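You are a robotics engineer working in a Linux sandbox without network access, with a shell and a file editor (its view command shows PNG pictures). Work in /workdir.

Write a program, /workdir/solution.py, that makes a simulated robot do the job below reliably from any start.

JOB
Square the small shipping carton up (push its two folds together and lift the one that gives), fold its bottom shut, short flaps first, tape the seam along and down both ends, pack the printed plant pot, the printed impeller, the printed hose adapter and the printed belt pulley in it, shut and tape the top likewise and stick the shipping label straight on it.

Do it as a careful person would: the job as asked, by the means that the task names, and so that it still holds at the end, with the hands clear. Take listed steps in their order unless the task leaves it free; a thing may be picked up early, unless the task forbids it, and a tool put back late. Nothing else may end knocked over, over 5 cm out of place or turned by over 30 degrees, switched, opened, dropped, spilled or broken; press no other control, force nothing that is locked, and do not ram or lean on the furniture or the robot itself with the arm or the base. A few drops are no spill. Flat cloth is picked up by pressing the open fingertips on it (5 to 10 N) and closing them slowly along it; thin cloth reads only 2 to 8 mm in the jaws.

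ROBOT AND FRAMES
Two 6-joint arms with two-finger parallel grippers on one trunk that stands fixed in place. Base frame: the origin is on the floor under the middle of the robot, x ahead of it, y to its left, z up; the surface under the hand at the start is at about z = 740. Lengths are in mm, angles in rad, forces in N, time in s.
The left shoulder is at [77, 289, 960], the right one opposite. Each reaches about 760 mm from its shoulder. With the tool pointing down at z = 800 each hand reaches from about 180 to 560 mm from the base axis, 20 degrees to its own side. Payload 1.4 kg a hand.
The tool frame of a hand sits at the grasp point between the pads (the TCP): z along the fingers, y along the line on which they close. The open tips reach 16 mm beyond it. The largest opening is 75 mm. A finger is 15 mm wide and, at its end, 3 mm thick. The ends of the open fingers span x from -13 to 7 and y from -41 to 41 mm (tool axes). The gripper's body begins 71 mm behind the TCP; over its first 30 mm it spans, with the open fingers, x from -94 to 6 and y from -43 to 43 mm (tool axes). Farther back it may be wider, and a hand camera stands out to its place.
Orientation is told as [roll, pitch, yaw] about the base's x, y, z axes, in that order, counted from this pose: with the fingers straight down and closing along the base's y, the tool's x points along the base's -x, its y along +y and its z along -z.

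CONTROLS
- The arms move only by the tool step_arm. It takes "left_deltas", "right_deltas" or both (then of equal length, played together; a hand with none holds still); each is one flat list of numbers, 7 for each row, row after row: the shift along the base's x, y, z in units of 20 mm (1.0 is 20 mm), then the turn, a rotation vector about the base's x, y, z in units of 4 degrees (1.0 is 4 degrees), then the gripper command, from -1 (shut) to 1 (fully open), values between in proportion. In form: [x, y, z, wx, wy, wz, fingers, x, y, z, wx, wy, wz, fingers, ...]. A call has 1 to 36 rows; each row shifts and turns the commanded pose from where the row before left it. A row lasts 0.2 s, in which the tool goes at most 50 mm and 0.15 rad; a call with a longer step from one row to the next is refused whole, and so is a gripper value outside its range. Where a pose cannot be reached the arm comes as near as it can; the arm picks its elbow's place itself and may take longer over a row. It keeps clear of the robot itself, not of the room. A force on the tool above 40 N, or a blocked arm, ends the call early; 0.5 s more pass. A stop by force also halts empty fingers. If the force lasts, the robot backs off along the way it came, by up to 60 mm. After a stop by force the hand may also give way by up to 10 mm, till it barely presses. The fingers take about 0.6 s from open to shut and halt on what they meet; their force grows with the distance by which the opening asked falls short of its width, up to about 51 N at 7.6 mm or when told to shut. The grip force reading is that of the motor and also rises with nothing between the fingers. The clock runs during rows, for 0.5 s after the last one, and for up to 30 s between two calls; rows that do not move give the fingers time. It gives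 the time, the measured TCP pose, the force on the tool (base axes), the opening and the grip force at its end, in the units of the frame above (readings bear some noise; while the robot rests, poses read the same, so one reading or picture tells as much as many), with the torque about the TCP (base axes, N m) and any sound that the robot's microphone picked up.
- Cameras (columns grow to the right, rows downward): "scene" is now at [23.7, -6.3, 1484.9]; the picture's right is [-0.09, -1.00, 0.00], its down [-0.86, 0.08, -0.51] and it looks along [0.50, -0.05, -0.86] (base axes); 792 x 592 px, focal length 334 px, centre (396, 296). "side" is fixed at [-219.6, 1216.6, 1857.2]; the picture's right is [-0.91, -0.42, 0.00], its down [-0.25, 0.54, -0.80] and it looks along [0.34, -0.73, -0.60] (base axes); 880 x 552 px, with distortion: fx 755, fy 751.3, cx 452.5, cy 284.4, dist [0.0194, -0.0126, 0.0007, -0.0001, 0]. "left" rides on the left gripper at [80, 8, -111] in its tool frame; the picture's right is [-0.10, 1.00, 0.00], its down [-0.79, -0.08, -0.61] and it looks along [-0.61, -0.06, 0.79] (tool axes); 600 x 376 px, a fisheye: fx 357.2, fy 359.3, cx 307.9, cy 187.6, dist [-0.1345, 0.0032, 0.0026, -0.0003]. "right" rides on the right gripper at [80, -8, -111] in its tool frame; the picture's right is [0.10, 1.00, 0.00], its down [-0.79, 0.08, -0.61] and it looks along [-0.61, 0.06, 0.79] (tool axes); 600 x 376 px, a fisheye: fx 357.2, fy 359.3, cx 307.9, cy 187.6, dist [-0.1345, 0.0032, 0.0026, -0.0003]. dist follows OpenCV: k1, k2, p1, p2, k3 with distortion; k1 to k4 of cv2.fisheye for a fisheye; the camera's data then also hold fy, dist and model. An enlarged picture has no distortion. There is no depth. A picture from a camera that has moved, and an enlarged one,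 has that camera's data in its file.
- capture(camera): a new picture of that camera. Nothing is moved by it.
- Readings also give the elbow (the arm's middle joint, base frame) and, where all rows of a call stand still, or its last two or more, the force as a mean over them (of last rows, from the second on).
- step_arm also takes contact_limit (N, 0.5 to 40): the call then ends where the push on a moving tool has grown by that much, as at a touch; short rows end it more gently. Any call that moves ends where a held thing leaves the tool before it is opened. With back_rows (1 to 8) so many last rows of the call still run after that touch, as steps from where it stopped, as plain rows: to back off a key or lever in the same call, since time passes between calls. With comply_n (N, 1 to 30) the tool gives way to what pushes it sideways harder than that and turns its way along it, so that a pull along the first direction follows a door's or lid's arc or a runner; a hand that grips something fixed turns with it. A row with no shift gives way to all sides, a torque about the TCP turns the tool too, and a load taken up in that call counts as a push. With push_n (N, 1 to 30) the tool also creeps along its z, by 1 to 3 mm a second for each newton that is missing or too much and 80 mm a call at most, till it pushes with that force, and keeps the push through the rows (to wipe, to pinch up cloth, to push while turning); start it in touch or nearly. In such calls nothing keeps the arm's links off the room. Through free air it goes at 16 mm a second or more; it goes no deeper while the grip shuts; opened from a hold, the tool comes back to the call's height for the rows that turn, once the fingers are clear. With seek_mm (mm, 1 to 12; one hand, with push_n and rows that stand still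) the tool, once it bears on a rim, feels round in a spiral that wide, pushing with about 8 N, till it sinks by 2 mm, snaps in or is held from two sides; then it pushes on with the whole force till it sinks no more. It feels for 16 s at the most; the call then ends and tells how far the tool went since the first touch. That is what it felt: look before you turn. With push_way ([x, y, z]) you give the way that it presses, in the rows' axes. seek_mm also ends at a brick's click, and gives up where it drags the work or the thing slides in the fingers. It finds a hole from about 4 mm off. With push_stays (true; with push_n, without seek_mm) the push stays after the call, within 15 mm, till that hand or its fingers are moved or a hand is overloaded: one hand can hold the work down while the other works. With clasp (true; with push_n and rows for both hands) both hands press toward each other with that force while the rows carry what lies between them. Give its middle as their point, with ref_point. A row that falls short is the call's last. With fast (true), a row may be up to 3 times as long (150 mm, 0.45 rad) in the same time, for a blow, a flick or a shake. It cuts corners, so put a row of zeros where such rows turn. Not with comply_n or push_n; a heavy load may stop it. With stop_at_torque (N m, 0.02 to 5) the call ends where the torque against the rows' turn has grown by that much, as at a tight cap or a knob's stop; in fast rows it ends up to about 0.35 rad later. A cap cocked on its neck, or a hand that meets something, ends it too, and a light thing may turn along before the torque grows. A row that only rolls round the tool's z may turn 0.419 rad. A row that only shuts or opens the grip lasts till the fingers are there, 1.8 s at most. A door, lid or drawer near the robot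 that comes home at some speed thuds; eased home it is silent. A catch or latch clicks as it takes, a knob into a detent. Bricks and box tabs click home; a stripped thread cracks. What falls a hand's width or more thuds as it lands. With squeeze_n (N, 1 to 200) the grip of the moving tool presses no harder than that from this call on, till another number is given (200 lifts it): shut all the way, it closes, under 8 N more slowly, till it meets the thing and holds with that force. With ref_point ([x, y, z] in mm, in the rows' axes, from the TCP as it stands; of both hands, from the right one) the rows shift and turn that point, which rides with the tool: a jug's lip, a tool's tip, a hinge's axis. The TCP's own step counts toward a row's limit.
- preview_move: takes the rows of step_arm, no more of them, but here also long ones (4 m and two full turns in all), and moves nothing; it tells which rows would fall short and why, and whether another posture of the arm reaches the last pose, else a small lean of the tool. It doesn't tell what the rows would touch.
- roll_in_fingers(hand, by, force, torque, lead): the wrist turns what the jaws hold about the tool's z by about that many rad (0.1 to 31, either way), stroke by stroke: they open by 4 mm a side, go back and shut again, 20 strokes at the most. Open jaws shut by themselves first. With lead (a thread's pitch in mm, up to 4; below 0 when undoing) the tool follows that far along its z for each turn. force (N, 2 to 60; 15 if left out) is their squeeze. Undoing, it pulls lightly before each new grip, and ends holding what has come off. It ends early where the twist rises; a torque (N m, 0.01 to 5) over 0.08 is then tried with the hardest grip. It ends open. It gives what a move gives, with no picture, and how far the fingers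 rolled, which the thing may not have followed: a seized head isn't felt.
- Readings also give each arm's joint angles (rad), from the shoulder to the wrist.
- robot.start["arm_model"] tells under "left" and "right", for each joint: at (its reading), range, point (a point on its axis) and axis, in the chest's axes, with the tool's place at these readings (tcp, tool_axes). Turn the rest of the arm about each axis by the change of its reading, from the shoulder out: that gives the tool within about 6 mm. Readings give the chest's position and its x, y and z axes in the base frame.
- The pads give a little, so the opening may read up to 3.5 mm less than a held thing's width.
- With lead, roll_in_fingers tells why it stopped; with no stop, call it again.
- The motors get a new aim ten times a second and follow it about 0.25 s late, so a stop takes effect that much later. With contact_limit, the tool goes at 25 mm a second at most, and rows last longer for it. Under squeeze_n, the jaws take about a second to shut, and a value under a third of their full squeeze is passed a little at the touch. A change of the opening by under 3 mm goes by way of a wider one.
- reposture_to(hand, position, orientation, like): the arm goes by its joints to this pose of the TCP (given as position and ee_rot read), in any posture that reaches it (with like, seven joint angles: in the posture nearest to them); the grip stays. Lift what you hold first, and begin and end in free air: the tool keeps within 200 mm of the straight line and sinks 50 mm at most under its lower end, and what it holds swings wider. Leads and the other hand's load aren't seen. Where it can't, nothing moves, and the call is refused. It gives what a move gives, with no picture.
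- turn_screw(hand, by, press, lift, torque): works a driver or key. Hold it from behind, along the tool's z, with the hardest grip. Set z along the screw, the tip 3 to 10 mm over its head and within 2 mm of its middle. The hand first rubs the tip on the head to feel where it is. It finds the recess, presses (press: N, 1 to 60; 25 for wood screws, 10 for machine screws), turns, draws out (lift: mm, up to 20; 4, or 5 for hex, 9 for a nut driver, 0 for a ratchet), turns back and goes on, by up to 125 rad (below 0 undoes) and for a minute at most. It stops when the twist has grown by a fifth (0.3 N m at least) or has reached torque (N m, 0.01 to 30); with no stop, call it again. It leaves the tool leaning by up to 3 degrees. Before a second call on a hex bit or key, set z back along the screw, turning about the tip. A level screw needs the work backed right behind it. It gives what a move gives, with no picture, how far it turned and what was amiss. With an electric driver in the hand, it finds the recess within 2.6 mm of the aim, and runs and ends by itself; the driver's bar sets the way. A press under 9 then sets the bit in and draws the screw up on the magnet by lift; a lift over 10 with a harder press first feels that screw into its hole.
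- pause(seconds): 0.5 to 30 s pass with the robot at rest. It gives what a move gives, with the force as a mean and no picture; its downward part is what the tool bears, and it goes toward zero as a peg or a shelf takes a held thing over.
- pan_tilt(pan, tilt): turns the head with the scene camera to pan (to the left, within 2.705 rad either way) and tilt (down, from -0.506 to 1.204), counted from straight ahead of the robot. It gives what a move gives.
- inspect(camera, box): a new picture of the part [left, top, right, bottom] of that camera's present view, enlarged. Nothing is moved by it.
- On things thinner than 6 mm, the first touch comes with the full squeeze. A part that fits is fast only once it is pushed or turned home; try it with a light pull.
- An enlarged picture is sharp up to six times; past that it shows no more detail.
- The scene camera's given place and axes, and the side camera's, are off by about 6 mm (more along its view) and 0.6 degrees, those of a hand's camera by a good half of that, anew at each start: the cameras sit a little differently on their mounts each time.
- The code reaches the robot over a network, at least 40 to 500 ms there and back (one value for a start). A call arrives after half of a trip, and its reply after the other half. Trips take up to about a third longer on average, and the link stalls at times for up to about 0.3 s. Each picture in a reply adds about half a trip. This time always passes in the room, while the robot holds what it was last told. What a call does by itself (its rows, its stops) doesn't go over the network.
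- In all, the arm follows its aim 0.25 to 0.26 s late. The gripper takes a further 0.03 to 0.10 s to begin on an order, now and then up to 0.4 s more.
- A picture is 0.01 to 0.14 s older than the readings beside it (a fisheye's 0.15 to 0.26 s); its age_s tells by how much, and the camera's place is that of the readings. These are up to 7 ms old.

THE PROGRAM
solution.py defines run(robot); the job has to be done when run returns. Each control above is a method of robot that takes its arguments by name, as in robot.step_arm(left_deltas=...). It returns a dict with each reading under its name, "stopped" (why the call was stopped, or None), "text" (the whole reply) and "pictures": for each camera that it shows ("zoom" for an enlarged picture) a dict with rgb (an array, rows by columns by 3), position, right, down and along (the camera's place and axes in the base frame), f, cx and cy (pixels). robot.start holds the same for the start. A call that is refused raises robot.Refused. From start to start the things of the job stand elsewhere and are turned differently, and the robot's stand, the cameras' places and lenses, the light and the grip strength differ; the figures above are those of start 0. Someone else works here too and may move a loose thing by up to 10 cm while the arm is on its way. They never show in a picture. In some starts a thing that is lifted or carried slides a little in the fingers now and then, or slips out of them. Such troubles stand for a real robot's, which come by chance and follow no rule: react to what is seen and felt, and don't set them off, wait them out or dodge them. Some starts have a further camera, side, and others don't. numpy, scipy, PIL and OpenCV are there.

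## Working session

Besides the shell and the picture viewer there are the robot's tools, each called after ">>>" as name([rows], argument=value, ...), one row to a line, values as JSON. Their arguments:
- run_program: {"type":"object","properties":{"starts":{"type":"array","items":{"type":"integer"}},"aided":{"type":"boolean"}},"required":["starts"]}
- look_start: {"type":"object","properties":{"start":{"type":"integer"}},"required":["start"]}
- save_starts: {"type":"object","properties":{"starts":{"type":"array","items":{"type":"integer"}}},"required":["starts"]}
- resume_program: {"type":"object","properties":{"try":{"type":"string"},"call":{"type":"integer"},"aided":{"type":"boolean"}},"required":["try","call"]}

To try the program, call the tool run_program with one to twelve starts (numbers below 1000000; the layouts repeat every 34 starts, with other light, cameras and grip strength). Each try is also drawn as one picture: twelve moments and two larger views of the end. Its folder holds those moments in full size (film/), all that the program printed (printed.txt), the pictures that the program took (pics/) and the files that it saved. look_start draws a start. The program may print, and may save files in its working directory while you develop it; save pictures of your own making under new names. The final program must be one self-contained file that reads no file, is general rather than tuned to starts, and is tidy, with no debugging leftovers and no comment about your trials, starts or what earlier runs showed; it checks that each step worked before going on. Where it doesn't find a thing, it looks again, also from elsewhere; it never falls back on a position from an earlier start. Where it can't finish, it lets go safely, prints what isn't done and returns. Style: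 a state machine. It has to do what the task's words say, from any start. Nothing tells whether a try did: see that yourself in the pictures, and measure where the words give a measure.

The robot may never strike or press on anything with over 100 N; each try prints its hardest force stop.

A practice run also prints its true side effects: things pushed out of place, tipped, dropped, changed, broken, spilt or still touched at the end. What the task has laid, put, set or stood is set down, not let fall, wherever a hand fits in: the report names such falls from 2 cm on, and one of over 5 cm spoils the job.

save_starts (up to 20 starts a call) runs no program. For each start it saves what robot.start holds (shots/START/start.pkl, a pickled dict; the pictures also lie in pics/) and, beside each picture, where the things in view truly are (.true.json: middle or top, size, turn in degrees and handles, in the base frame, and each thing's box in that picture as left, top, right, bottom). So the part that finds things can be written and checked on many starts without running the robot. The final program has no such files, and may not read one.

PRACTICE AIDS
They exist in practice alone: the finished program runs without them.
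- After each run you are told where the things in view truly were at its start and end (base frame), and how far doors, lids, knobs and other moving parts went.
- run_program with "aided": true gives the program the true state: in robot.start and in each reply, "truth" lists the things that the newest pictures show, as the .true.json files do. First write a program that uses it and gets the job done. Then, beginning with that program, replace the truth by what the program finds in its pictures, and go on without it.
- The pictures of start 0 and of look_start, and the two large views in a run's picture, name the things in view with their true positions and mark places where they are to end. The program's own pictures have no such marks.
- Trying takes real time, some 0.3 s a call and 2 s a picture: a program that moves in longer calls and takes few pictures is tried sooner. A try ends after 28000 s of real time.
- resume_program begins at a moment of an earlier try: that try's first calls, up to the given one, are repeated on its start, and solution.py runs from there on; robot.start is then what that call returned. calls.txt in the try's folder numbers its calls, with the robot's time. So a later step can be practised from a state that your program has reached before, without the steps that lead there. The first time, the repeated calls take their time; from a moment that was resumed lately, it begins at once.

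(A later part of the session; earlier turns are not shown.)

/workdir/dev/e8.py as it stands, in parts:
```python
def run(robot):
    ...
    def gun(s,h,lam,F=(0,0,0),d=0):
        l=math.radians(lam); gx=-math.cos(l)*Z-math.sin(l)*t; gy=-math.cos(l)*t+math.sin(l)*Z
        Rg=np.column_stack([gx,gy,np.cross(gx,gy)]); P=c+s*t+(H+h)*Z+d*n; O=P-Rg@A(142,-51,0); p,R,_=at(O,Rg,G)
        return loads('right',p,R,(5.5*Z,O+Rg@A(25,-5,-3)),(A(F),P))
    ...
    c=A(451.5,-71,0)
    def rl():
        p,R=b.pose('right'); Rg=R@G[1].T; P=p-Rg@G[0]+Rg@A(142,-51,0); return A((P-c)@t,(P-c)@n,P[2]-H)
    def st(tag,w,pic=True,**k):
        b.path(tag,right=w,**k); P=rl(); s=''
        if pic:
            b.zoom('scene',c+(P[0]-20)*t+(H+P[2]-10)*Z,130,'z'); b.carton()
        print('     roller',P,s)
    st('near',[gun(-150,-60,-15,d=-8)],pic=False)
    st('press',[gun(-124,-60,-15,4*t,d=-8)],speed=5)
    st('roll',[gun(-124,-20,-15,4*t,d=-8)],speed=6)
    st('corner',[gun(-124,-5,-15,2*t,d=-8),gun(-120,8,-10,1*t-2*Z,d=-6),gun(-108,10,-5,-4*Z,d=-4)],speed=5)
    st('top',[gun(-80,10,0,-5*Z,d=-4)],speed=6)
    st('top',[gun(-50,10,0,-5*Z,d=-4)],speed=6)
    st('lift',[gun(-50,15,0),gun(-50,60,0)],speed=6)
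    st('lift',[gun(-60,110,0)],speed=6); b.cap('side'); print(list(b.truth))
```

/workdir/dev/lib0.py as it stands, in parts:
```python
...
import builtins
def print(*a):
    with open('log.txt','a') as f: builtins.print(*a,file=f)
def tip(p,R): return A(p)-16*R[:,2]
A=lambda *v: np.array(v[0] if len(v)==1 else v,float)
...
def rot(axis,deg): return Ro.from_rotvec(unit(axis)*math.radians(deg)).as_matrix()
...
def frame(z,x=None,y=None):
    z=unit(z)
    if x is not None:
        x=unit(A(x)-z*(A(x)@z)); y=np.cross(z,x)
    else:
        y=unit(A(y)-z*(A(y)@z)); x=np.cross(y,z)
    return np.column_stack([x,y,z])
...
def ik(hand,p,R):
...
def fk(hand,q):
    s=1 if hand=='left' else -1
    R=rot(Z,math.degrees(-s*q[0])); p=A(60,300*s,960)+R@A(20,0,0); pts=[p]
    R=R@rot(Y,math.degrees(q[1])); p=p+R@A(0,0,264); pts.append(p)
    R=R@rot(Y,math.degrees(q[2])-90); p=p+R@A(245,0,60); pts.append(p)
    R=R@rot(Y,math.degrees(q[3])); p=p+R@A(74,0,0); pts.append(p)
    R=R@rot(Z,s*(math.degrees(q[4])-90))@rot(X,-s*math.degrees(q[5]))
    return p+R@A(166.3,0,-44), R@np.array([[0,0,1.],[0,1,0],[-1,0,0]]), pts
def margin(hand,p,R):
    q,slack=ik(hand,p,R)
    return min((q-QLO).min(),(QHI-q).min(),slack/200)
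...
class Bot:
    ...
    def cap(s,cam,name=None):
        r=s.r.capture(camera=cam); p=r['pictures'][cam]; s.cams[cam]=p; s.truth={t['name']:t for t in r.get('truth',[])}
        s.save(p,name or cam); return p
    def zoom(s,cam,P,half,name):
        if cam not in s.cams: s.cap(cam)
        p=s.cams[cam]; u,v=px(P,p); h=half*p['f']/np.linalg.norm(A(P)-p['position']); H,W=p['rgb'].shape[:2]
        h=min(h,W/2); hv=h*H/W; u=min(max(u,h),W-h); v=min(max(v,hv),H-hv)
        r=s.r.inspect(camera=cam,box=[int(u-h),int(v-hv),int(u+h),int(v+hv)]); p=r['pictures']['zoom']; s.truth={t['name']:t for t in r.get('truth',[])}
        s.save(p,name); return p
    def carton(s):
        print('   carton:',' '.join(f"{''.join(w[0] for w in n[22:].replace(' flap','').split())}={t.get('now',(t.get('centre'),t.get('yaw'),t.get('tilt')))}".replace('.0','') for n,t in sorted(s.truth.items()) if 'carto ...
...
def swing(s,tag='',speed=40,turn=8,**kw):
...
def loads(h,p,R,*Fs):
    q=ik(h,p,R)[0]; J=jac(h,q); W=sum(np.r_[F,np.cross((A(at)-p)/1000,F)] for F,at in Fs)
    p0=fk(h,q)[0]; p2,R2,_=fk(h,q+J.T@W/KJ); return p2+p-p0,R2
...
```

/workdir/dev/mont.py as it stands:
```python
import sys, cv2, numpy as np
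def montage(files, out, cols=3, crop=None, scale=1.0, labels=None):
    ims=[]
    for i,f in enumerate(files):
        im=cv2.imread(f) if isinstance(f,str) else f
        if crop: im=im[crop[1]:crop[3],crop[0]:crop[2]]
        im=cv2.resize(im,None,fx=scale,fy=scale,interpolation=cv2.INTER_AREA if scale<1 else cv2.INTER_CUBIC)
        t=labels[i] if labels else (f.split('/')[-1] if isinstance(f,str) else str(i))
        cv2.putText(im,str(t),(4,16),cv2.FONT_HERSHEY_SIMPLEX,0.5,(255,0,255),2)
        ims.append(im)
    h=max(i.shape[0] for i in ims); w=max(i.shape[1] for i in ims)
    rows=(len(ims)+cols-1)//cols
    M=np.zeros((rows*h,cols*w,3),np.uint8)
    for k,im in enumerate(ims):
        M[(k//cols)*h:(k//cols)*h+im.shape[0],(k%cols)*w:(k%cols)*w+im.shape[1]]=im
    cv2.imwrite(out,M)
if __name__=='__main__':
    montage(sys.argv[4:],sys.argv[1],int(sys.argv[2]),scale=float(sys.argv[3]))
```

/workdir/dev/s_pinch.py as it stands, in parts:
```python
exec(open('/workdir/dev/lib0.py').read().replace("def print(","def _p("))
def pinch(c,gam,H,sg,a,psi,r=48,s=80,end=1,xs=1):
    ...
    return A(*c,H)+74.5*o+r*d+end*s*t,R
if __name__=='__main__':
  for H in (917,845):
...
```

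```bash
cd /workdir; ./lg 60 | sed -E 's/ (l|r|b|f)(w|t)=[-0-9.]+//g' | cut -c1-170; cd runs/028_start8; python3 ../../dev/mont.py ../../view/a.png 4 0.5 $(ls [0-9]*.png | tail -8)
```

```text
runs/028_start8 21:42:07
==== live from call 129
#130 [274] near | r 568,-271,1034 e -3,1,-41 r 1,7,-1 F 6,-1,-3 w21.9 
     roller [-152.7   -0.4  -56.7] 
#131 [277] press | r 554,-250,1037 e 13,-26,-23 r -4,1,-6 F 9,-4,-2 w21.9 
     ! heard: rip
   carton: =([384, -109, 866], -60, 90) bb=89.8 fb=90.8 lb=101.6 rb=96.8
     roller [-126.2   -0.7  -53.2] 
#133 [280] roll | r 554,-250,1071 e 14,-26,-31 r -4,2,-6 F 8,-5,-6 w21.9 
     ! heard: rip
   carton: =([383, -108, 867], -60, 90) bb=90.1 fb=90.9 lb=103.6 rb=96.8
     roller [-124.9   -2.6  -18.5] 
#135 [284] corner | r 534,-208,1109 e 0,1,-20 r 1,4,0 F 3,-1,-3 w21.9 
   carton: =([384, -109, 866], -60, 90) bb=90.6 fb=90.9 lb=103.6 rb=96.8
     roller [-109.8   -0.3    8. ] 
#137 [287] top | r 514,-172,1114 e 3,-1,-9 r 1,2,0 F -3,-2,-4 w21.9 
   carton: =([384, -109, 866], -60, 90) bb=90.6 fb=90.9 lb=103.6 rb=96.8
     roller [-85.3   0.8   8.6] 
#139 [289] top | r 499,-146,1114 e 3,-2,-8 r 0,1,0 F 1,-1,0 w21.9 
     ! heard: snap, rip
   carton: =([384, -109, 866], -60, 90) bb=90.6 fb=90.9 lb=103.6 rb=96.8
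     roller [-58.6   0.7   8.9] 
#141 [294] lift | r 501,-142,1176 e 3,-1,-47 r -1,8,0 F -2,-1,-7 w21.9 
   carton: =([384, -109, 866], -60, 90) bb=90.6 fb=90.9 lb=103.6 rb=96.8
     roller [-53.4  12.8  71.2] 
#143 [297] lift | r 505,-149,1226 e 4,1,-46 r -1,8,0 F -3,1,-4 w21.9 
     ! heard: snap
   carton: =([383, -109, 866], -60, 90) bb=90.6 fb=90.9 lb=103.6 rb=96.8
     roller [-61.9  11.9 120.9] 
['small shipping carton', 'printed plant pot', 'small shipping carton inside', 'printed impeller', 'printed hose adapter', 'printed belt pulley', 'shipping label', 'small
```

View /workdir/view/a.png

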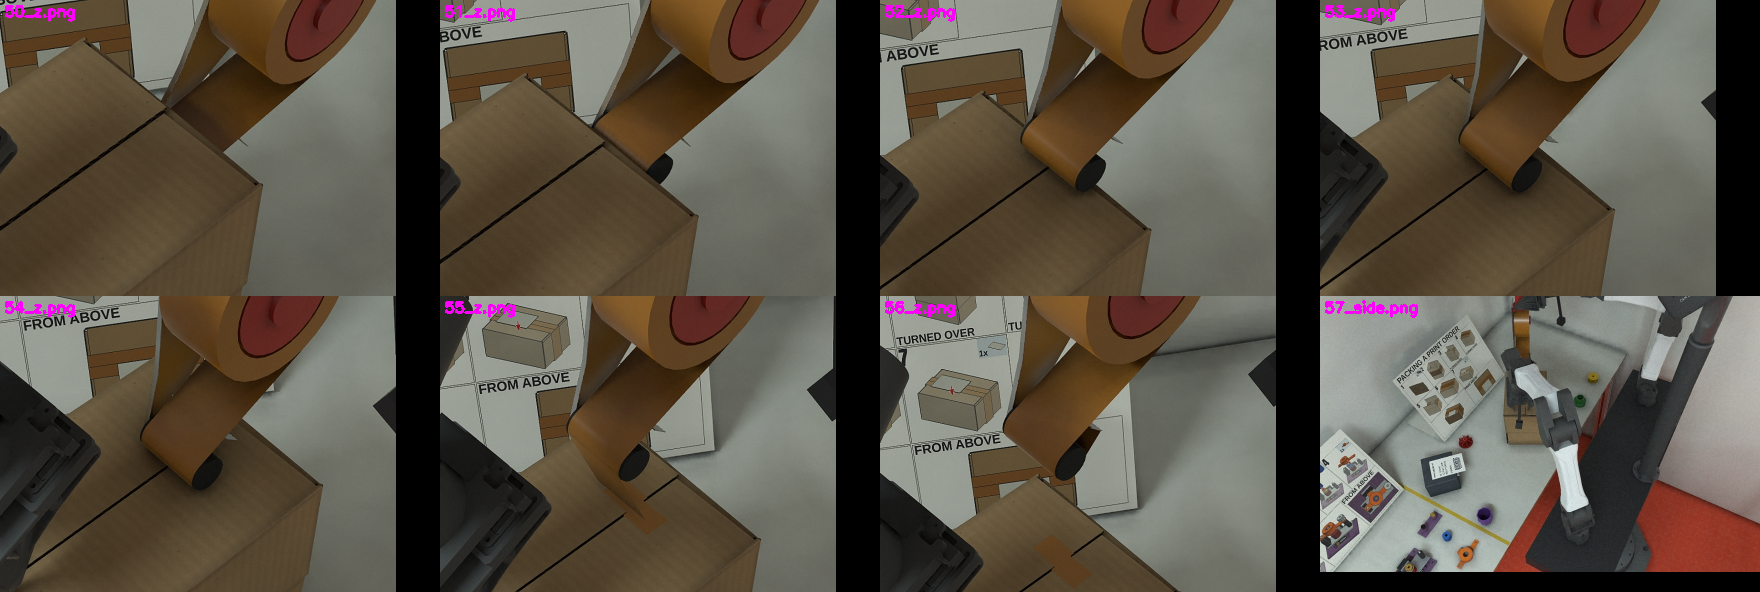

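```bash
cd /workdir; python3 - <<'E'
s=open('dev/e8.py').read()
s=s[:s.index("    st('near'")]
s=s.replace("b.zoom('scene',c+(P[0]-20)*t+(H+P[2]-10)*Z,130,'z'); b.carton()","b.zoom('scene',c+(P[0]-20)*t+(H+P[2]-10)*Z,110,'z')")
open('dev/e8base.py','w').write(s)
s+='''    def cn(a,F,lam):
        r=math.radians(a); m=-math.cos(r)*t+math.sin(r)*Z
        return gun(-112.5-11.5*math.cos(r),-3+11.5*math.sin(r),lam,-F*m,d=-6)
    st('near',[gun(-150,-60,-15,d=-8)],pic=False)
    st('press',[gun(-124,-60,-15,5*t,d=-8)],speed=5,pic=False)
    for h in (-40,-20,-12,-6): st('roll',[gun(-124,h,-15,5*t,d=-8)],speed=4,pic=False)
    for a in (0,15,30,45,60,75,90): st('corner',[cn(a,5,-15)],speed=3,pic=a in (45,90))
    for s_ in (-105,-95,-85,-70): st('top',[gun(s_,8.5,-15,-6*Z,d=-5)],speed=3,pic=s_ in(-95,-70))
    st('top',[gun(-55,8.5,-15,-6*Z,d=-5)],speed=3,pic=False)
    for h in (30,50,70,80,90,100,110): st('lift',[gun(-55,h,-15)],speed=6,pic=h in(50,110))
    b.swing('look',right=(A(520,-330,950),frame(A(.0,.5,-.85),x=-X))); b.cap('right')
'''
open('dev/e8.py','w').write(s)
E
./mk e8 027 129 | grep -i -A1 margin; cat > lt <<'E'
#!/bin/bash
cd /workdir; ./lg 200 | grep -v carton: | awk '/^#/{if(l)print l; l=$1" "$3; for(i=4;i<=NF;i++) if($i=="e"||$i=="F") l=l" "$i" "$(i+1); if(/STOP/) l=l" STOP"; next} {sub(/^ +/," "); l=l $0} END{print l}' | cut -c1-200
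E
chmod +x lt
```

```text
   LOW MARGIN right [ 520. -330.  950.] -0.312 [-12.8  67.8  13.8 105.9  60.4 -14.7]
   DRY margin right -0.31
#162 [317] look 
```

```bash
cd /workdir; sed -i "s/A(520,-330,950),frame(A(.0,.5,-.85),x=-X)/A(500,-330,920),frame(A(.3,.55,-.8),x=-X+.3*Y)/" dev/e8.py;  ./mk e8 027 129 | grep -i -A1 margin
```

```text
(no output)
```

>>> resume_program(try="027_start8", call=129, aided=true)

```text
start 8: the program ran to its end; ended at 319 s after 33 calls; force stops 0; side effects: order box back bottom is still touched; order box front bottom is still touched; order gun is still touched; picture: runs/029_start8/film.png
truly, at the start (base frame, mm): small shipping carton middle [424.0, -26.0, 742.0], turned -79.0 degrees; printed plant pot middle [364.0, 359.0, 764.0], turned -7.0 degrees; small shipping carton inside top [380.0, -34.0, 818.0], turned -79.0 degrees; printed impeller middle [611.0, 130.0, 753.0], turned 91.0 degrees; printed hose adapter middle [311.0, -262.0, 759.0], turned 70.0 degrees; printed belt pulley middle [319.0, -412.0, 751.0], turned -21.0 degrees; shipping label middle [567.0, 278.0, 815.0], turned -43.0 degrees; small shipping carton back bottom flap middle [365.0, -190.0, 751.0], turned to 0.0 degrees (shut 90.0, open 0.0); cooling duct middle [355.0, 482.0, 750.0], turned -90.0 degrees; steel thumb nut middle [350.0, 600.0, 749.0], turned -90.0 degrees; small shipping carton back wall middle [452.0, -173.0, 751.0], turned to 178.0 degrees (shut 90.0, open 0.0); silicone heater cover middle [440.0, 470.0, 751.0], turned -90.0 degrees; small shipping carton front bottom flap middle [337.0, -43.0, 742.0], turned to 0.0 degrees (shut 90.0, open 0.0); small shipping carton left bottom flap middle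 [334.0, -7.0, 748.0], turned to 0.0 degrees (shut 90.0, open 0.0); clogged nozzle middle [520.0, 484.0, 764.0], turned -90.0 degrees; small shipping carton back top flap middle [539.0, -157.0, 751.0], turned to 0.0 degrees (shut 90.0, open 0.0)
truly, at the end (base frame, mm): small shipping carton middle [345.0, -104.0, 862.0], turned -70.0 degrees; printed plant pot middle [364.0, 359.0, 764.0], turned -7.0 degrees; small shipping carton inside top [416.0, -79.0, 908.0], turned -70.0 degrees; printed impeller middle [611.0, 130.0, 753.0], turned 91.0 degrees; printed hose adapter middle [311.0, -262.0, 759.0], turned 70.0 degrees; printed belt pulley middle [319.0, -412.0, 751.0], turned -21.0 degrees; shipping label middle [567.0, 278.0, 815.0], turned -43.0 degrees; small shipping carton left bottom flap middle [391.0, -8.0, 903.0], turned to 101.0 degrees (shut 90.0, open 0.0); red tape gun middle [471.0, -308.0, 929.0], turned 145.0 degrees; small shipping carton left wall middle [379.0, 27.0, 864.0], turned to 90.2 degrees (shut 90.0, open 0.0); small shipping carton back bottom flap middle [452.0, -65.0, 914.0], turned to 91.0 degrees (shut 90.0, open 0.0); small shipping carton front bottom flap middle [380.0, -92.0, 914.0], turned to 89.9 degrees (shut 90.0, open 0.0); small shipping carton back wall middle [489.0, -51.0, 865.0], turned to 89.8 degrees (shut 90.0, open 0.0); small shipping carton left top flap middle [381.0, 26.0, 779.0], turned to 2.6 degrees (shut 90.0, open 0.0); small shipping carton right wall middle [455.0, -183.0, 864.0], turned to 90.2 degrees (shut 90.0, open 0.0); small shipping carton right bottom flap middle [441.0, -148.0, 904.0], turned to 100.1 degrees (shut 90.0, open 0.0)
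truly, parts that move: small shipping carton back bottom flap turns from 90 (shut) to 0 (open) degrees: 0 at the start, 0 to 91 on the way, 91 at the end; small shipping carton back wall turns from 90 (shut) to 0 (open) degrees: 178 at the start, 89.8 to 178 on the way, 89.8 at the end; small shipping carton front bottom flap turns from 90 (shut) to 0 (open) degrees: 0 at the start, 0 to 91 on the way, 89.9 at the end; small shipping carton left bottom flap turns from 90 (shut) to 0 (open) degrees: 0 at the start, 0 to 105.1 on the way, 101 at the end; small shipping carton back top flap turns from 90 (shut) to 0 (open) degrees: 0 at the start, -2.8 to 0 on the way, -1.7 at the end; small shipping carton left wall turns from 90 (shut) to 0 (open) degrees: 88.5 at the start, 88.5 to 90.2 on the way, 90.2 at the end; small shipping carton left top flap turns from 90 (shut) to 0 (open) degrees: -0 at the start, -0 to 2.6 on the way, 2.6 at the end; small shipping carton right bottom flap turns from 90 (shut) to 0 (open) degrees: 96.8 at the start, 96.8 to 100.1 on the way, 100.1 at the end
```

```bash
cd /workdir; ./lt; cd runs/029_start8; python3 ../../dev/mont.py ../../view/a.png 4 0.5 $(ls [0-9]*.png | tail -7)
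```

```text
runs/029_start8 21:44:52==== live from call 129
#130 near e -2,1,-41 F 4,-1,-1 roller [-152.6    0.4  -56.8] 
#131 press e 17,-31,-21 F -4,-4,-4 ! heard: rip roller [-124.4   -1.7  -53.2] 
#132 roll e 17,-31,-29 F 3,-5,-7 ! heard: rip roller [-123.2   -3.5  -39.9] 
#133 roll e 18,-29,-30 F 2,-5,-5 roller [-120.6   -3.9  -19.7] 
#134 roll e 18,-27,-30 F -6,-3,-8 ! heard: rip roller [-118.7   -3.6  -11.1] 
#135 roll e 18,-27,-31 F 2,-4,-6 roller [-118.3   -4.3   -5.9] 
#136 corner e 17,-27,-30 F 0,-4,-5 roller [-117.3   -3.2   -1.7] 
#137 corner e 16,-25,-24 F 10,-5,-3 roller [-116.8   -3.4   -1.2] 
#138 corner e 15,-23,-23 F -4,-3,-5 roller [-117.4   -5.4   -4. ] 
#139 corner e 12,-19,-23 F -2,-1,-5 roller [-117.9   -8.    -6.6] 
#141 corner e 9,-15,-25 F 2,-4,-4 roller [-118.8   -9.6  -10. ] 
#142 corner e 5,-10,-29 F 10,-2,-2 roller [-122.8  -10.5  -14. ] 
#143 corner e 3,-6,-34 F 2,-2,-5 roller [-127.6  -11.1  -17.1] 
#145 top e 5,-11,-31 F 3,-3,-4 roller [-127.8  -11.3  -21.7] 
#146 top e 8,-17,-30 F 4,-2,-4 roller [-127.6  -10.1  -22.6] 
#148 top e 11,-22,-28 F 4,-5,-2 roller [-127.1   -9.1  -23. ] 
#149 top e 14,-28,-24 F 4,-5,-2 ! heard: rip roller [-124.9   -6.6  -21.1] 
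#151 top e 17,-32,-20 F 6,-5,-2 roller [-118.3   -3.1  -18.9] 
#152 lift e 4,-2,-41 F -1,1,-6 roller [-65.2  13.9  37.1] 
#153 lift e 3,1,-47 F 0,1,-6 roller [-58.1  11.1  53.2] 
#155 lift e 4,1,-45 F -1,0,-7 ! heard: snap roller [-58.1  11.   74.5] 
#156 lift e 4,-1,-45 F -9,-1,-11 roller [-59.1  10.4  84.9] 
#157 lift e 4,0,-42 F 1,1,-4 roller [-58.1  10.7  97.6] 
#158 lift e 3,1,-41 F -6,-1,-11 roller [-56.7   9.7 108.3] 
#159 lift e 4,1,-42 F -5,-1,-10 roller [-57.3   9.8 117.5] 
#161 look e 10,14,20 F -4,4,2
```

View /workdir/view/a.png

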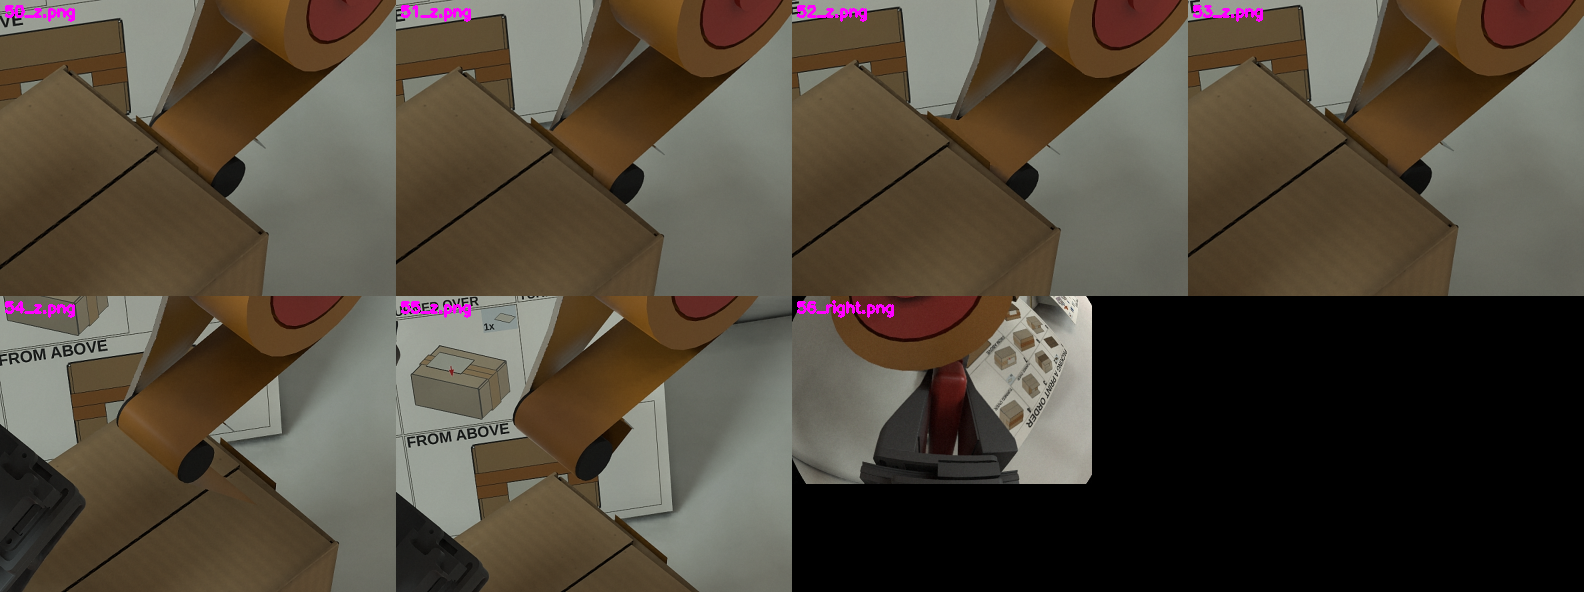

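```bash
cd /workdir; cp dev/e8base.py dev/e8.py; cat >> dev/e8.py <<'E'
    g=lambda s,h,F=0: gun(s,h,-15,-F*Z,d=-5)
    st('near',[g(-160,40),g(-105,30)],pic=False)
    s=-105
    for F in (1,2,3,4,6):
        st('press%d'%F,[g(s,5,F)],speed=4,pic=False); s+=9
        st('roll',[g(s,5,F)],speed=3,pic=False)
    st('lift',[g(s,5),g(s,30)],speed=6)
    for hop in (15,30):
        s+=hop
        st('hop',[g(s,20),g(s,5)],speed=5,pic=False)
        st('press',[g(s,5,6)],speed=5,pic=False); s+=10
        st('roll',[g(s,5,6)],speed=3,pic=False)
        st('lift',[g(s,5),g(s,30)],speed=6)
    st('lift',[g(s-20,120)],speed=10); b.zoom('scene',c-60*t+H*Z,110,'z')
E
./mk e8 027 129 | grep -i -A1 margin
```

```text
(no output)
```

>>> resume_program(try="027_start8", call=129, aided=true)

```text
start 8: the program ran to its end; ended at 320 s after 26 calls; force stops 0; side effects: order box back bottom is still touched; order box front bottom is still touched; order gun is still touched; picture: runs/030_start8/film.png
truly, at the start (base frame, mm): small shipping carton middle [424.0, -26.0, 742.0], turned -79.0 degrees; printed plant pot middle [364.0, 359.0, 764.0], turned -7.0 degrees; small shipping carton inside top [380.0, -34.0, 818.0], turned -79.0 degrees; printed impeller middle [611.0, 130.0, 753.0], turned 91.0 degrees; printed hose adapter middle [311.0, -262.0, 759.0], turned 70.0 degrees; printed belt pulley middle [319.0, -412.0, 751.0], turned -21.0 degrees; shipping label middle [567.0, 278.0, 815.0], turned -43.0 degrees; small shipping carton back bottom flap middle [365.0, -190.0, 751.0], turned to 0.0 degrees (shut 90.0, open 0.0); cooling duct middle [355.0, 482.0, 750.0], turned -90.0 degrees; steel thumb nut middle [350.0, 600.0, 749.0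], turned -90.0 degrees; small shipping carton back wall middle [452.0, -173.0, 751.0], turned to 178.0 degrees (shut 90.0, open 0.0); silicone heater cover middle [440.0, 470.0, 751.0], turned -90.0 degrees; small shipping carton front bottom flap middle [337.0, -43.0, 742.0], turned to 0.0 degrees (shut 90.0, open 0.0); small shipping carton left bottom flap middle [334.0, -7.0, 748.0], turned to 0.0 degrees (shut 90.0, open 0.0); clogged nozzle middle [520.0, 484.0, 764.0], turned -90.0 degrees; small shipping carton back top flap middle [539.0, -157.0, 751.0], turned to 0.0 degrees (shut 90.0, open 0.0)
truly, at the end (base frame, mm): small shipping carton middle [383.0, -110.0, 866.0], turned -60.0 degrees; printed plant pot middle [364.0, 359.0, 764.0], turned -7.0 degrees; small shipping carton inside top [450.0, -71.0, 911.0], turned -60.0 degrees; printed impeller middle [611.0, 130.0, 753.0], turned 91.0 degrees; printed hose adapter middle [311.0, -262.0, 759.0], turned 70.0 degrees; printed belt pulley middle [319.0, -412.0, 751.0], turned -21.0 degrees; shipping label middle [567.0, 278.0, 815.0], turned -43.0 degrees; small shipping carton left bottom flap middle [413.0, -8.0, 904.0], turned to 103.8 degrees (shut 90.0, open 0.0); red tape gun middle [499.0, -156.0, 1174.0], turned 116.0 degrees; small shipping carton left wall middle [395.0, 24.0, 866.0], turned to 88.6 degrees (shut 90.0, open 0.0); small shipping carton back bottom flap middle [485.0, -55.0, 917.0], turned to 90.6 degrees (shut 90.0, open 0.0); small shipping carton front bottom flap middle [416.0, -91.0, 916.0], turned to 90.9 degrees (shut 90.0, open 0.0); small shipping carton back wall middle [518.0, -36.0, 866.0], turned to 91.4 degrees (shut 90.0, open 0.0); small shipping carton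 left top flap middle [395.0, 24.0, 781.0], turned to -0.0 degrees (shut 90.0, open 0.0); small shipping carton right bottom flap middle [488.0, -137.0, 909.0], turned to 96.8 degrees (shut 90.0, open 0.0); small shipping carton back top flap middle [519.0, -36.0, 778.0], turned to -1.6 degrees (shut 90.0, open 0.0)
truly, parts that move: small shipping carton back bottom flap turns from 90 (shut) to 0 (open) degrees: 0 at the start, 0 to 90.6 on the way, 90.6 at the end; small shipping carton back wall turns from 90 (shut) to 0 (open) degrees: 178 at the start, 91.4 to 178 on the way, 91.4 at the end; small shipping carton front bottom flap turns from 90 (shut) to 0 (open) degrees: 0 at the start, 0 to 90.9 on the way, 90.9 at the end; small shipping carton left bottom flap turns from 90 (shut) to 0 (open) degrees: 0 at the start, 0 to 103.8 on the way, 103.8 at the end; small shipping carton back top flap turns from 90 (shut) to 0 (open) degrees: 0 at the start, -1.6 to 0 on the way, -1.6 at the end; small shipping carton left wall turns from 90 (shut) to 0 (open) degrees: 88.5 at the start, 88.5 to 88.6 on the way, 88.6 at the end; small shipping carton left top flap turns from 90 (shut) to 0 (open) degrees: -0 at the start, -0 to -0 on the way, -0 at the end; small shipping carton right bottom flap turns from 90 (shut) to 0 (open) degrees: 96.8 at the start, 96.8 to 96.8 on the way, 96.8 at the end
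```

```bash
cd /workdir; ./lt; cd runs/030_start8; python3 ../../dev/mont.py ../../view/a.png 3 0.6 $(ls [0-9]*.png | tail -5)
```

```text
runs/030_start8 21:47:17==== live from call 129
#130 near e 2,0,-41 F 4,-1,-2 roller [-107.7    3.7   35.9] 
#131 press1 e -2,1,-32 F 0,0,-3 roller [-107.2    1.3   12.2] 
#132 roll e 0,0,-37 F 8,-1,-2 roller [-99.4   1.4   7.8] 
#133 press2 e 0,0,-30 F -2,0,-6 roller [-100.8    2.6    7.2] 
#134 roll e 2,0,-29 F 8,0,-1 roller [-93.2   3.7   7.5] 
#135 press3 e 2,1,-23 F 4,-1,0 roller [-93.1   3.9   6.1] 
#136 roll e 1,1,-22 F 5,-2,-1 roller [-84.2   2.9   6.9] 
#137 press4 e 2,0,-15 F -2,0,-1 roller [-85.8   2.9   5.9] 
#138 roll e 2,1,-15 F 2,-1,0 roller [-76.8   3.1   6.3] 
#139 press6 e 3,1,0 F 4,0,2 ! heard: rip roller [-77.5   2.7   5.4] 
#140 roll e 4,1,1 F 2,-1,3 ! heard: rip roller [-69.8   4.    5.8] 
#141 lift e 2,0,-44 F 0,-1,-6 roller [-62.8   4.7  35.1] 
#143 hop e 0,0,-40 F 2,0,-2 roller [-47.7   5.7  15.4] 
#144 press e 0,4,0 F -1,0,0 ! heard: rip roller [-47.9  -0.1   5.6] 
#145 roll e 3,2,2 F 7,-1,3 roller [-41.1   2.7   6.3] 
#146 lift e 1,0,-44 F 5,0,-4 roller [-36.1   4.6  36.9] 
#148 hop e -1,1,-40 F 2,-1,-3 roller [-5.8  6.4 17.3] 
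#149 press e 0,5,2 F -2,-1,-5 ! heard: rip roller [-5.3  0.3  6.3] 
#150 roll e 3,3,3 F 5,1,2 ! heard: rip roller [-0.1  2.7  6.7] 
#151 lift e 1,0,-48 F 0,0,-6 roller [ 3.5  6.8 36. ] 
#153 lift e 4,2,-41 F -5,0,-12 ! heard: snap roller [-13.7   6.9 130.9] 
```

View /workdir/view/a.png

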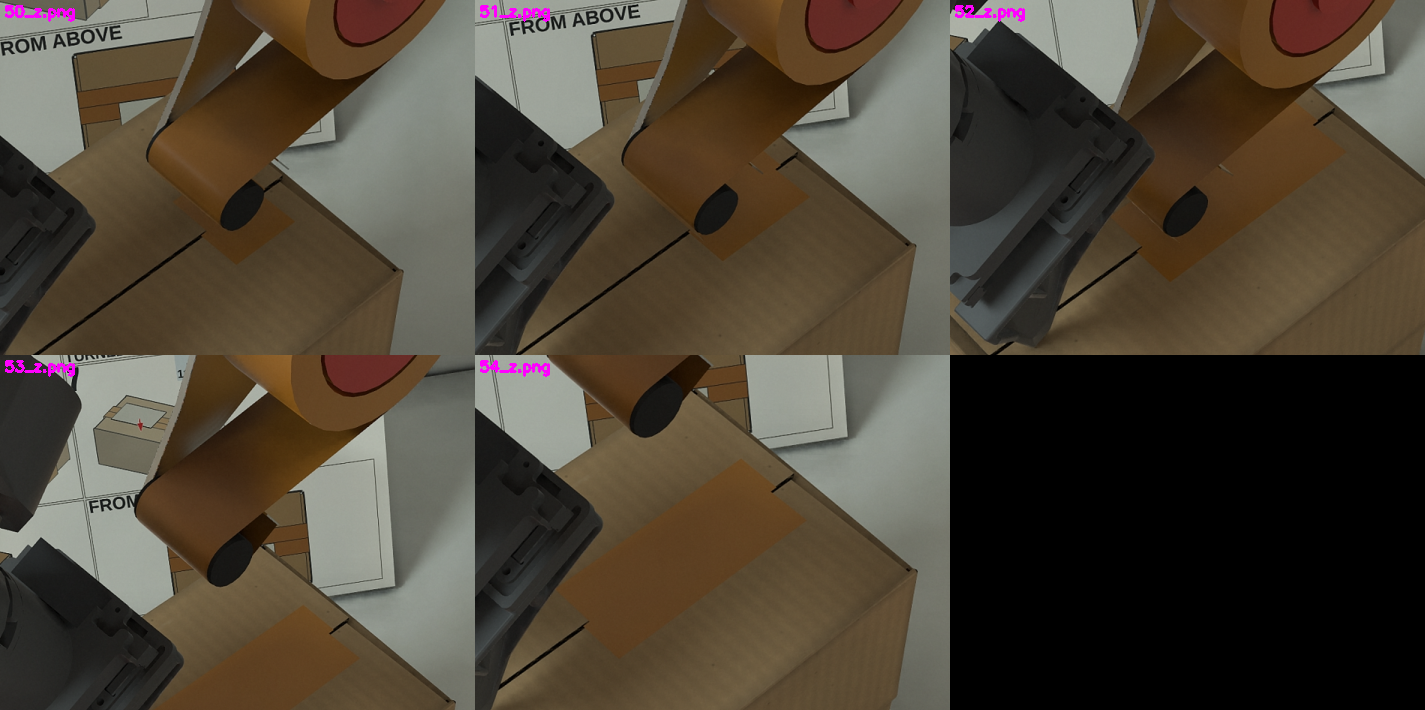

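```bash
cd /workdir; cat >> dev/lib0.py <<'E'
def chain(a,b,r,n): return [(*(A(a)+(A(b)-A(a))*k),r) for k in np.linspace(0,1,n)]
HAND=A(chain((-44,0,-166),(-44,0,-105),32,3)+[(x,y,-86,24) for x in (-75,-44,-12) for y in (-24,24)]+chain((10,0,-110),(62,0,-112),10,4)+[(80,0,-113,22)]
  +[(-10,0,-45,22),(-45,0,-48,20),(-8,0,-18,15),(0,0,6,9)])
GUN=A(chain((-140,-17,0),(-30,-17,0),19,6)+[(35+26*math.cos(a),8+26*math.sin(a),0,36) for a in np.arange(6)*1.047]+[(100,-20,0,30),(138,-45,-14,18),(138,-45,14,18)])
def spheres(h,p,R,G=None):
    q=ik(h,p,R)[0]; _,_,(j2,j3,j4,j5)=fk(h,q); s=1 if h=='left' else -1
    e=rot(Z,math.degrees(-s*q[0])); F=e@rot(Y,math.degrees(q[1]+q[2])-90); W=F@rot(Y,math.degrees(q[3]))
    S=chain(j2,j3,42,6)+chain(j3+F@A(50,0,60),j4,38,6)+[(*((j4+j5)/2),42),(*j5,40),(*(j5+50*W[:,2]),36)]
    L=HAND if G is None else np.vstack([HAND,np.c_[(GUN[:,:3]-G[0])@G[1],GUN[:,3]]])
    return np.vstack([A(S),np.c_[p+L[:,:3]@R.T,L[:,3]]])
def gap(a,b):
    D=np.linalg.norm(a[:,None,:3]-b[None,:,:3],axis=2)-a[:,None,3]-b[None,:,3]; i,j=np.unravel_index(D.argmin(),D.shape); return round(D.min()),int(i),int(j)
E
cat > dev/s_far.py <<'E'
exec(open('/workdir/dev/lib0.py').read().replace("def print(","def _p("))
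def grasp(al,flip,gx): return A(gx,-17,-4),frame(A(math.sin(math.radians(al)),0,-math.cos(math.radians(al))),y=(0,-1 if flip else 1,0))
G=grasp(10,1,-42)
def gun(c,t,H,s,h,lam):
    l=math.radians(lam); gx=-math.cos(l)*Z-math.sin(l)*t; gy=-math.cos(l)*t+math.sin(l)*Z
    Rg=np.column_stack([gx,gy,np.cross(gx,gy)]); O=c+s*t+(H+h)*Z-Rg@A(142,-51,0); return O+Rg@G[0],Rg@G[1]
def hold(c,t,H,s,d,tilt,az,h=0):
    w=rot(Z,az)@X; R=frame(-math.cos(math.radians(tilt))*Z+math.sin(math.radians(tilt))*w,x=-w); return tip(c+s*t+d*np.cross(t,Z)+(H+h)*Z,R),R
if __name__=='__main__':
 for H in (921,848):
  for gam in (100,110,120,130,140):
    for c in ((410,-20),(450,-20),(410,-70),(450,-70),(490,-70),(450,-120)):
        c=A(*c,0); t=rot(Z,gam)@X
        m=[margin('right',*gun(c,t,H,*w)) for w in ((-135,-45,-15),(0,10,0),(100,10,20),(140,0,52),(124,-55,52))]
        S=[spheres('right',*gun(c,t,H,*w),G) for w in ((140,0,52),(124,-55,52))]
        best=max((min(min(gap(spheres('left',*P),x)[0] for x in S),margin('left',*P)*200),s,d,tl,az) for s in (-20,20,50) for d in (0,45) for tl in (20,30,40) for az in (-30,-50,-70,-90) for P in [hold(c,t,H,s,d,tl,az)])
        print(H,gam,c[:2],' '.join('%5.2f'%x for x in m),'hold',round(best[0]),best[1:])
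E
python3 dev/s_far.py
```

```text
921 100 [410. -20.]  0.57  0.90  0.43 -0.06  0.09 hold 11 (20, 0, 40, -30)
921 100 [450. -20.]  0.69  0.88  0.37 -0.09  0.05 hold 21 (20, 0, 40, -30)
921 100 [410. -70.]  0.57  0.90  0.55  0.18  0.30 hold 3 (20, 0, 40, -30)
921 100 [450. -70.]  0.70  0.99  0.56  0.13  0.28 hold 10 (20, 0, 40, -50)
921 100 [490. -70.]  0.84  0.88  0.47  0.07  0.21 hold 6 (20, 0, 40, -50)
921 100 [ 450. -120.]  0.73  0.92  0.70  0.36  0.41 hold -3 (20, 0, 40, -30)
921 110 [410. -20.]  0.71  0.98  0.60  0.20  0.35 hold -13 (50, 0, 40, -30)
921 110 [450. -20.]  0.86  0.91  0.54  0.16  0.31 hold -10 (20, 0, 40, -30)
921 110 [410. -70.]  0.73  0.89  0.71  0.39  0.41 hold -13 (50, 0, 40, -30)
921 110 [450. -70.]  0.87  0.99  0.72  0.39  0.48 hold -13 (50, 0, 40, -30)
921 110 [490. -70.]  0.96  0.89  0.64  0.34  0.48 hold -13 (50, 0, 40, -30)
921 110 [ 450. -120.]  0.88  0.92  0.88  0.50  0.52 hold -13 (50, 0, 40, -30)
921 120 [410. -20.]  0.89  0.97  0.76  0.46  0.50 hold -7 (50, 45, 40, -70)
921 120 [450. -20.]  0.93  0.91  0.70  0.43  0.58 hold -15 (50, 45, 40, -70)
921 120 [410. -70.]  0.83  0.89  0.89  0.49  0.52 hold 5 (20, 0, 40, -30)
921 120 [450. -70.]  0.85  0.99  0.86  0.58  0.61 hold -7 (50, 45, 40, -70)
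921 120 [490. -70.]  0.74  0.86  0.78  0.61  0.69 hold -7 (50, 45, 40, -70)
921 120 [ 450. -120.]  0.72  0.95  0.98  0.61  0.64 hold 0 (20, 0, 40, -30)
921 130 [410. -20.]  0.81  0.99  0.90  0.60  0.62 hold -1 (50, 45, 40, -70)
921 130 [450. -20.]  0.71  0.88  0.84  0.69  0.72 hold -1 (50, 45, 40, -70)
921 130 [410. -70.]  0.69  0.93  0.93  0.60  0.63 hold 6 (20, 45, 40, -70)
921 130 [450. -70.]  0.70  0.95  0.99  0.71  0.74 hold 7 (20, 45, 40, -70)
921 130 [490. -70.]  0.52  0.81  0.91  0.81  0.81 hold -1 (50, 45, 40, -70)
921 130 [ 450. -120.]  0.59  0.99  0.88  0.73  0.70 hold 4 (50, 45, 40, -90)
921 140 [410. -20.]  0.66  0.95  0.96  0.72  0.76 hold 13 (20, 45, 40, -50)
921 140 [450. -20.]  0.49  0.82  0.96  0.83  0.78 hold 13 (20, 45, 40, -50)
921 140 [410. -70.]  0.55  0.98  0.84  0.73  0.64 hold 27 (50, 45, 40, -90)
921 140 [450. -70.]  0.47  0.88  0.90  0.81  0.65 hold 27 (50, 45, 40, -90)
921 140 [490. -70.]  0.29  0.74  0.98  0.84  0.69 hold 13 (20, 45, 40, -50)
921 140 [ 450. -120.]  0.43  0.81  0.80  0.63  0.47 hold 30 (20, 45, 40, -90)
848 100 [410. -20.]  0.37  0.77  0.51  0.04  0.15 hold 13 (20, 0, 40, -30)
848 100 [450. -20.]  0.51  0.87  0.55 -0.00  0.10 hold 21 (20, 0, 40, -30)
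848 100 [410. -70.]  0.37  0.65  0.55  0.28  0.30 hold 11 (20, 0, 40, -30)
848 100 [450. -70.]  0.52  0.76  0.64  0.23  0.34 hold 21 (20, 0, 40, -30)
848 100 [490. -70.]  0.67  0.88  0.66  0.17  0.27 hold 21 (20, 0, 40, -30)
848 100 [ 450. -120.]  0.55  0.67  0.70  0.39  0.41 hold 15 (20, 0, 40, -30)
848 110 [410. -20.]  0.54  0.74  0.66  0.30  0.39 hold -15 (50, 0, 40, -30)
848 110 [450. -20.]  0.70  0.85  0.73  0.26  0.37 hold -4 (20, 0, 40, -30)
848 110 [410. -70.]  0.55  0.63  0.71  0.39  0.41 hold -13 (50, 0, 40, -30)
848 110 [450. -70.]  0.71  0.74  0.81  0.47  0.48 hold -5 (20, 0, 40, -30)
848 110 [490. -70.]  0.82  0.87  0.84  0.44  0.54 hold 1 (20, 0, 40, -30)
848 110 [ 450. -120.]  0.75  0.67  0.88  0.50  0.52 hold -8 (20, 0, 40, -50)
848 120 [410. -20.]  0.73  0.73  0.83  0.48  0.50 hold -4 (50, 45, 40, -90)
848 120 [450. -20.]  0.84  0.85  0.91  0.54  0.58 hold -8 (50, 45, 40, -70)
848 120 [410. -70.]  0.75  0.64  0.83  0.49  0.52 hold 13 (20, 45, 40, -70)
848 120 [450. -70.]  0.85  0.76  0.90  0.58  0.61 hold 13 (20, 45, 40, -70)
848 120 [490. -70.]  0.86  0.90  0.99  0.67  0.69 hold 6 (50, 45, 40, -90)
848 120 [ 450. -120.]  0.72  0.70  0.74  0.61  0.57 hold 13 (20, 45, 40, -70)
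848 130 [410. -20.]  0.81  0.75  0.86  0.60  0.62 hold 9 (50, 45, 40, -90)
848 130 [450. -20.]  0.81  0.88  0.93  0.69  0.64 hold 14 (50, 45, 40, -90)
848 130 [410. -70.]  0.69  0.68  0.69  0.60  0.54 hold 21 (20, 45, 40, -70)
848 130 [450. -70.]  0.70  0.81  0.76  0.71  0.52 hold 21 (20, 45, 40, -70)
848 130 [490. -70.]  0.64  0.95  0.85  0.76  0.53 hold 21 (20, 45, 40, -70)
848 130 [ 450. -120.]  0.59  0.76  0.63  0.69  0.42 hold 21 (20, 45, 40, -70)
848 140 [410. -20.]  0.66  0.80  0.73  0.72  0.49 hold 18 (50, 45, 40, -90)
848 140 [450. -20.]  0.61  0.94  0.80  0.72  0.48 hold 21 (20, 45, 40, -70)
848 140 [410. -70.]  0.55  0.74  0.58  0.65  0.39 hold 38 (20, 45, 40, -90)
848 140 [450. -70.]  0.56  0.88  0.66  0.66  0.38 hold 32 (20, 45, 40, -90)
848 140 [490. -70.]  0.41  0.92  0.75  0.65  0.39 hold 27 (50, 45, 40, -90)
848 140 [ 450. -120.]  0.46  0.81  0.54  0.46  0.29 hold 45 (20, 45, 40, -90)
```

```bash
cd /workdir; cat > /tmp/s.py <<'E'
__name__='x'; exec(open('/workdir/dev/s_far.py').read())
for H in (921,848):
  for gam,c in ((120,(451,-71)),(130,(410,-70)),(130,(450,-90)),(140,(410,-70)),(140,(450,-70))):
    c=A(*c,0); t=rot(Z,gam)@X
    for lam in (48,65):
        S=[spheres('right',*gun(c,t,H,*w),G) for w in ((135,-10,lam),(124,-50,lam))]; L=[]
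        for s in (0,30,60,90):
          for d in (30,55):
            for tl in (20,30,40,50):
              for az in (-50,-70,-90,-110):
                P=hold(c,t,H,s,d,tl,az); m=margin('left',*P)
                if m<.12: continue
                e=np.linalg.norm(loads('left',*P,(-13*Z,P[0]+16*P[1][:,2]))[0]-P[0])
                if e<105: L.append((min(gap(spheres('left',*P),x) for x in S),s,d,tl,az,round(m,2),round(e)))
        print(H,gam,c[:2],lam,round(margin('right',*gun(c,t,H,135,-10,lam)),2),*sorted(L)[::-1][:2])
E
python3 /tmp/s.py
```

```text
921 120 [451. -71.] 48 0.62 ((9, 20, 40), 60, 55, 50, -90, 0.42, 77) ((8, 4, 19), 0, 55, 50, -70, 0.43, 103)
921 120 [451. -71.] 65 0.51 ((11, 22, 40), 90, 55, 50, -90, 0.51, 71) ((10, 22, 40), 90, 55, 40, -90, 0.4, 65)
921 130 [410. -70.] 48 0.65 ((26, 4, 33), 0, 55, 50, -70, 0.64, 99) ((21, 4, 33), 30, 55, 50, -90, 0.55, 78)
921 130 [410. -70.] 65 0.53 ((21, 20, 40), 90, 55, 50, -90, np.float64(0.77), 68) ((20, 20, 40), 90, 55, 40, -90, 0.64, 62)
921 130 [450. -90.] 48 0.77 ((24, 5, 33), 0, 55, 50, -70, 0.44, 105) ((17, 20, 40), 60, 55, 40, -90, 0.33, 71)
921 130 [450. -90.] 65 0.63 ((31, 22, 40), 30, 55, 50, -70, 0.56, 100) ((25, 3, 33), 60, 55, 50, -90, 0.46, 78)
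921 140 [410. -70.] 48 0.76 ((41, 20, 40), 30, 55, 50, -90, 0.6, 77) ((40, 4, 33), 30, 55, 40, -90, 0.46, 69)
921 140 [410. -70.] 65 0.63 ((43, 2, 33), 60, 55, 50, -90, 0.72, 72) ((40, 22, 40), 30, 55, 50, -70, 0.81, 94)
921 140 [450. -70.] 48 0.78 ((41, 20, 40), 30, 55, 50, -90, 0.42, 79) ((36, 22, 40), 0, 55, 50, -70, 0.52, 100)
921 140 [450. -70.] 65 0.71 ((40, 22, 40), 30, 55, 50, -70, 0.65, 96) ((38, 3, 33), 60, 55, 50, -90, 0.55, 74)
848 120 [451. -71.] 48 0.62 ((18, 22, 40), 30, 55, 50, -90, 0.43, 85) ((18, 4, 18), 0, 30, 50, -90, 0.39, 91)
848 120 [451. -71.] 65 0.51 ((22, 22, 40), 60, 55, 50, -90, 0.54, 79) ((21, 2, 14), 30, 55, 50, -70, 0.67, 101)
848 130 [410. -70.] 48 0.65 ((31, 22, 40), 30, 55, 50, -90, 0.68, 80) ((28, 3, 33), 30, 55, 40, -90, 0.55, 73)
848 130 [410. -70.] 65 0.53 ((33, 1, 33), 60, 55, 50, -90, np.float64(0.78), 75) ((31, 22, 40), 30, 55, 50, -70, 0.9, 96)
848 130 [450. -90.] 48 0.73 ((31, 22, 40), 30, 55, 50, -90, 0.46, 86) ((27, 4, 33), 30, 55, 40, -90, 0.33, 79)
848 130 [450. -90.] 65 0.5 ((42, 2, 33), 30, 55, 50, -90, 0.46, 86) ((41, 22, 40), 30, 55, 40, -70, 0.5, 91)
848 140 [410. -70.] 48 0.6 ((52, 3, 33), 0, 55, 50, -90, 0.59, 83) ((47, 3, 33), 30, 55, 50, -110, 0.41, 65)
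848 140 [410. -70.] 65 0.41 ((48, 1, 33), 30, 55, 50, -90, 0.73, 79) ((47, 20, 40), 60, 55, 50, -90, np.float64(0.79), 74)
848 140 [450. -70.] 48 0.62 ((44, 4, 33), 0, 55, 50, -90, 0.41, 86) ((42, 4, 33), 0, 30, 50, -90, 0.45, 89)
848 140 [450. -70.] 65 0.39 ((48, 2, 33), 30, 55, 50, -90, 0.54, 81) ((48, 2, 33), 0, 55, 50, -70, 0.64, 103)
```

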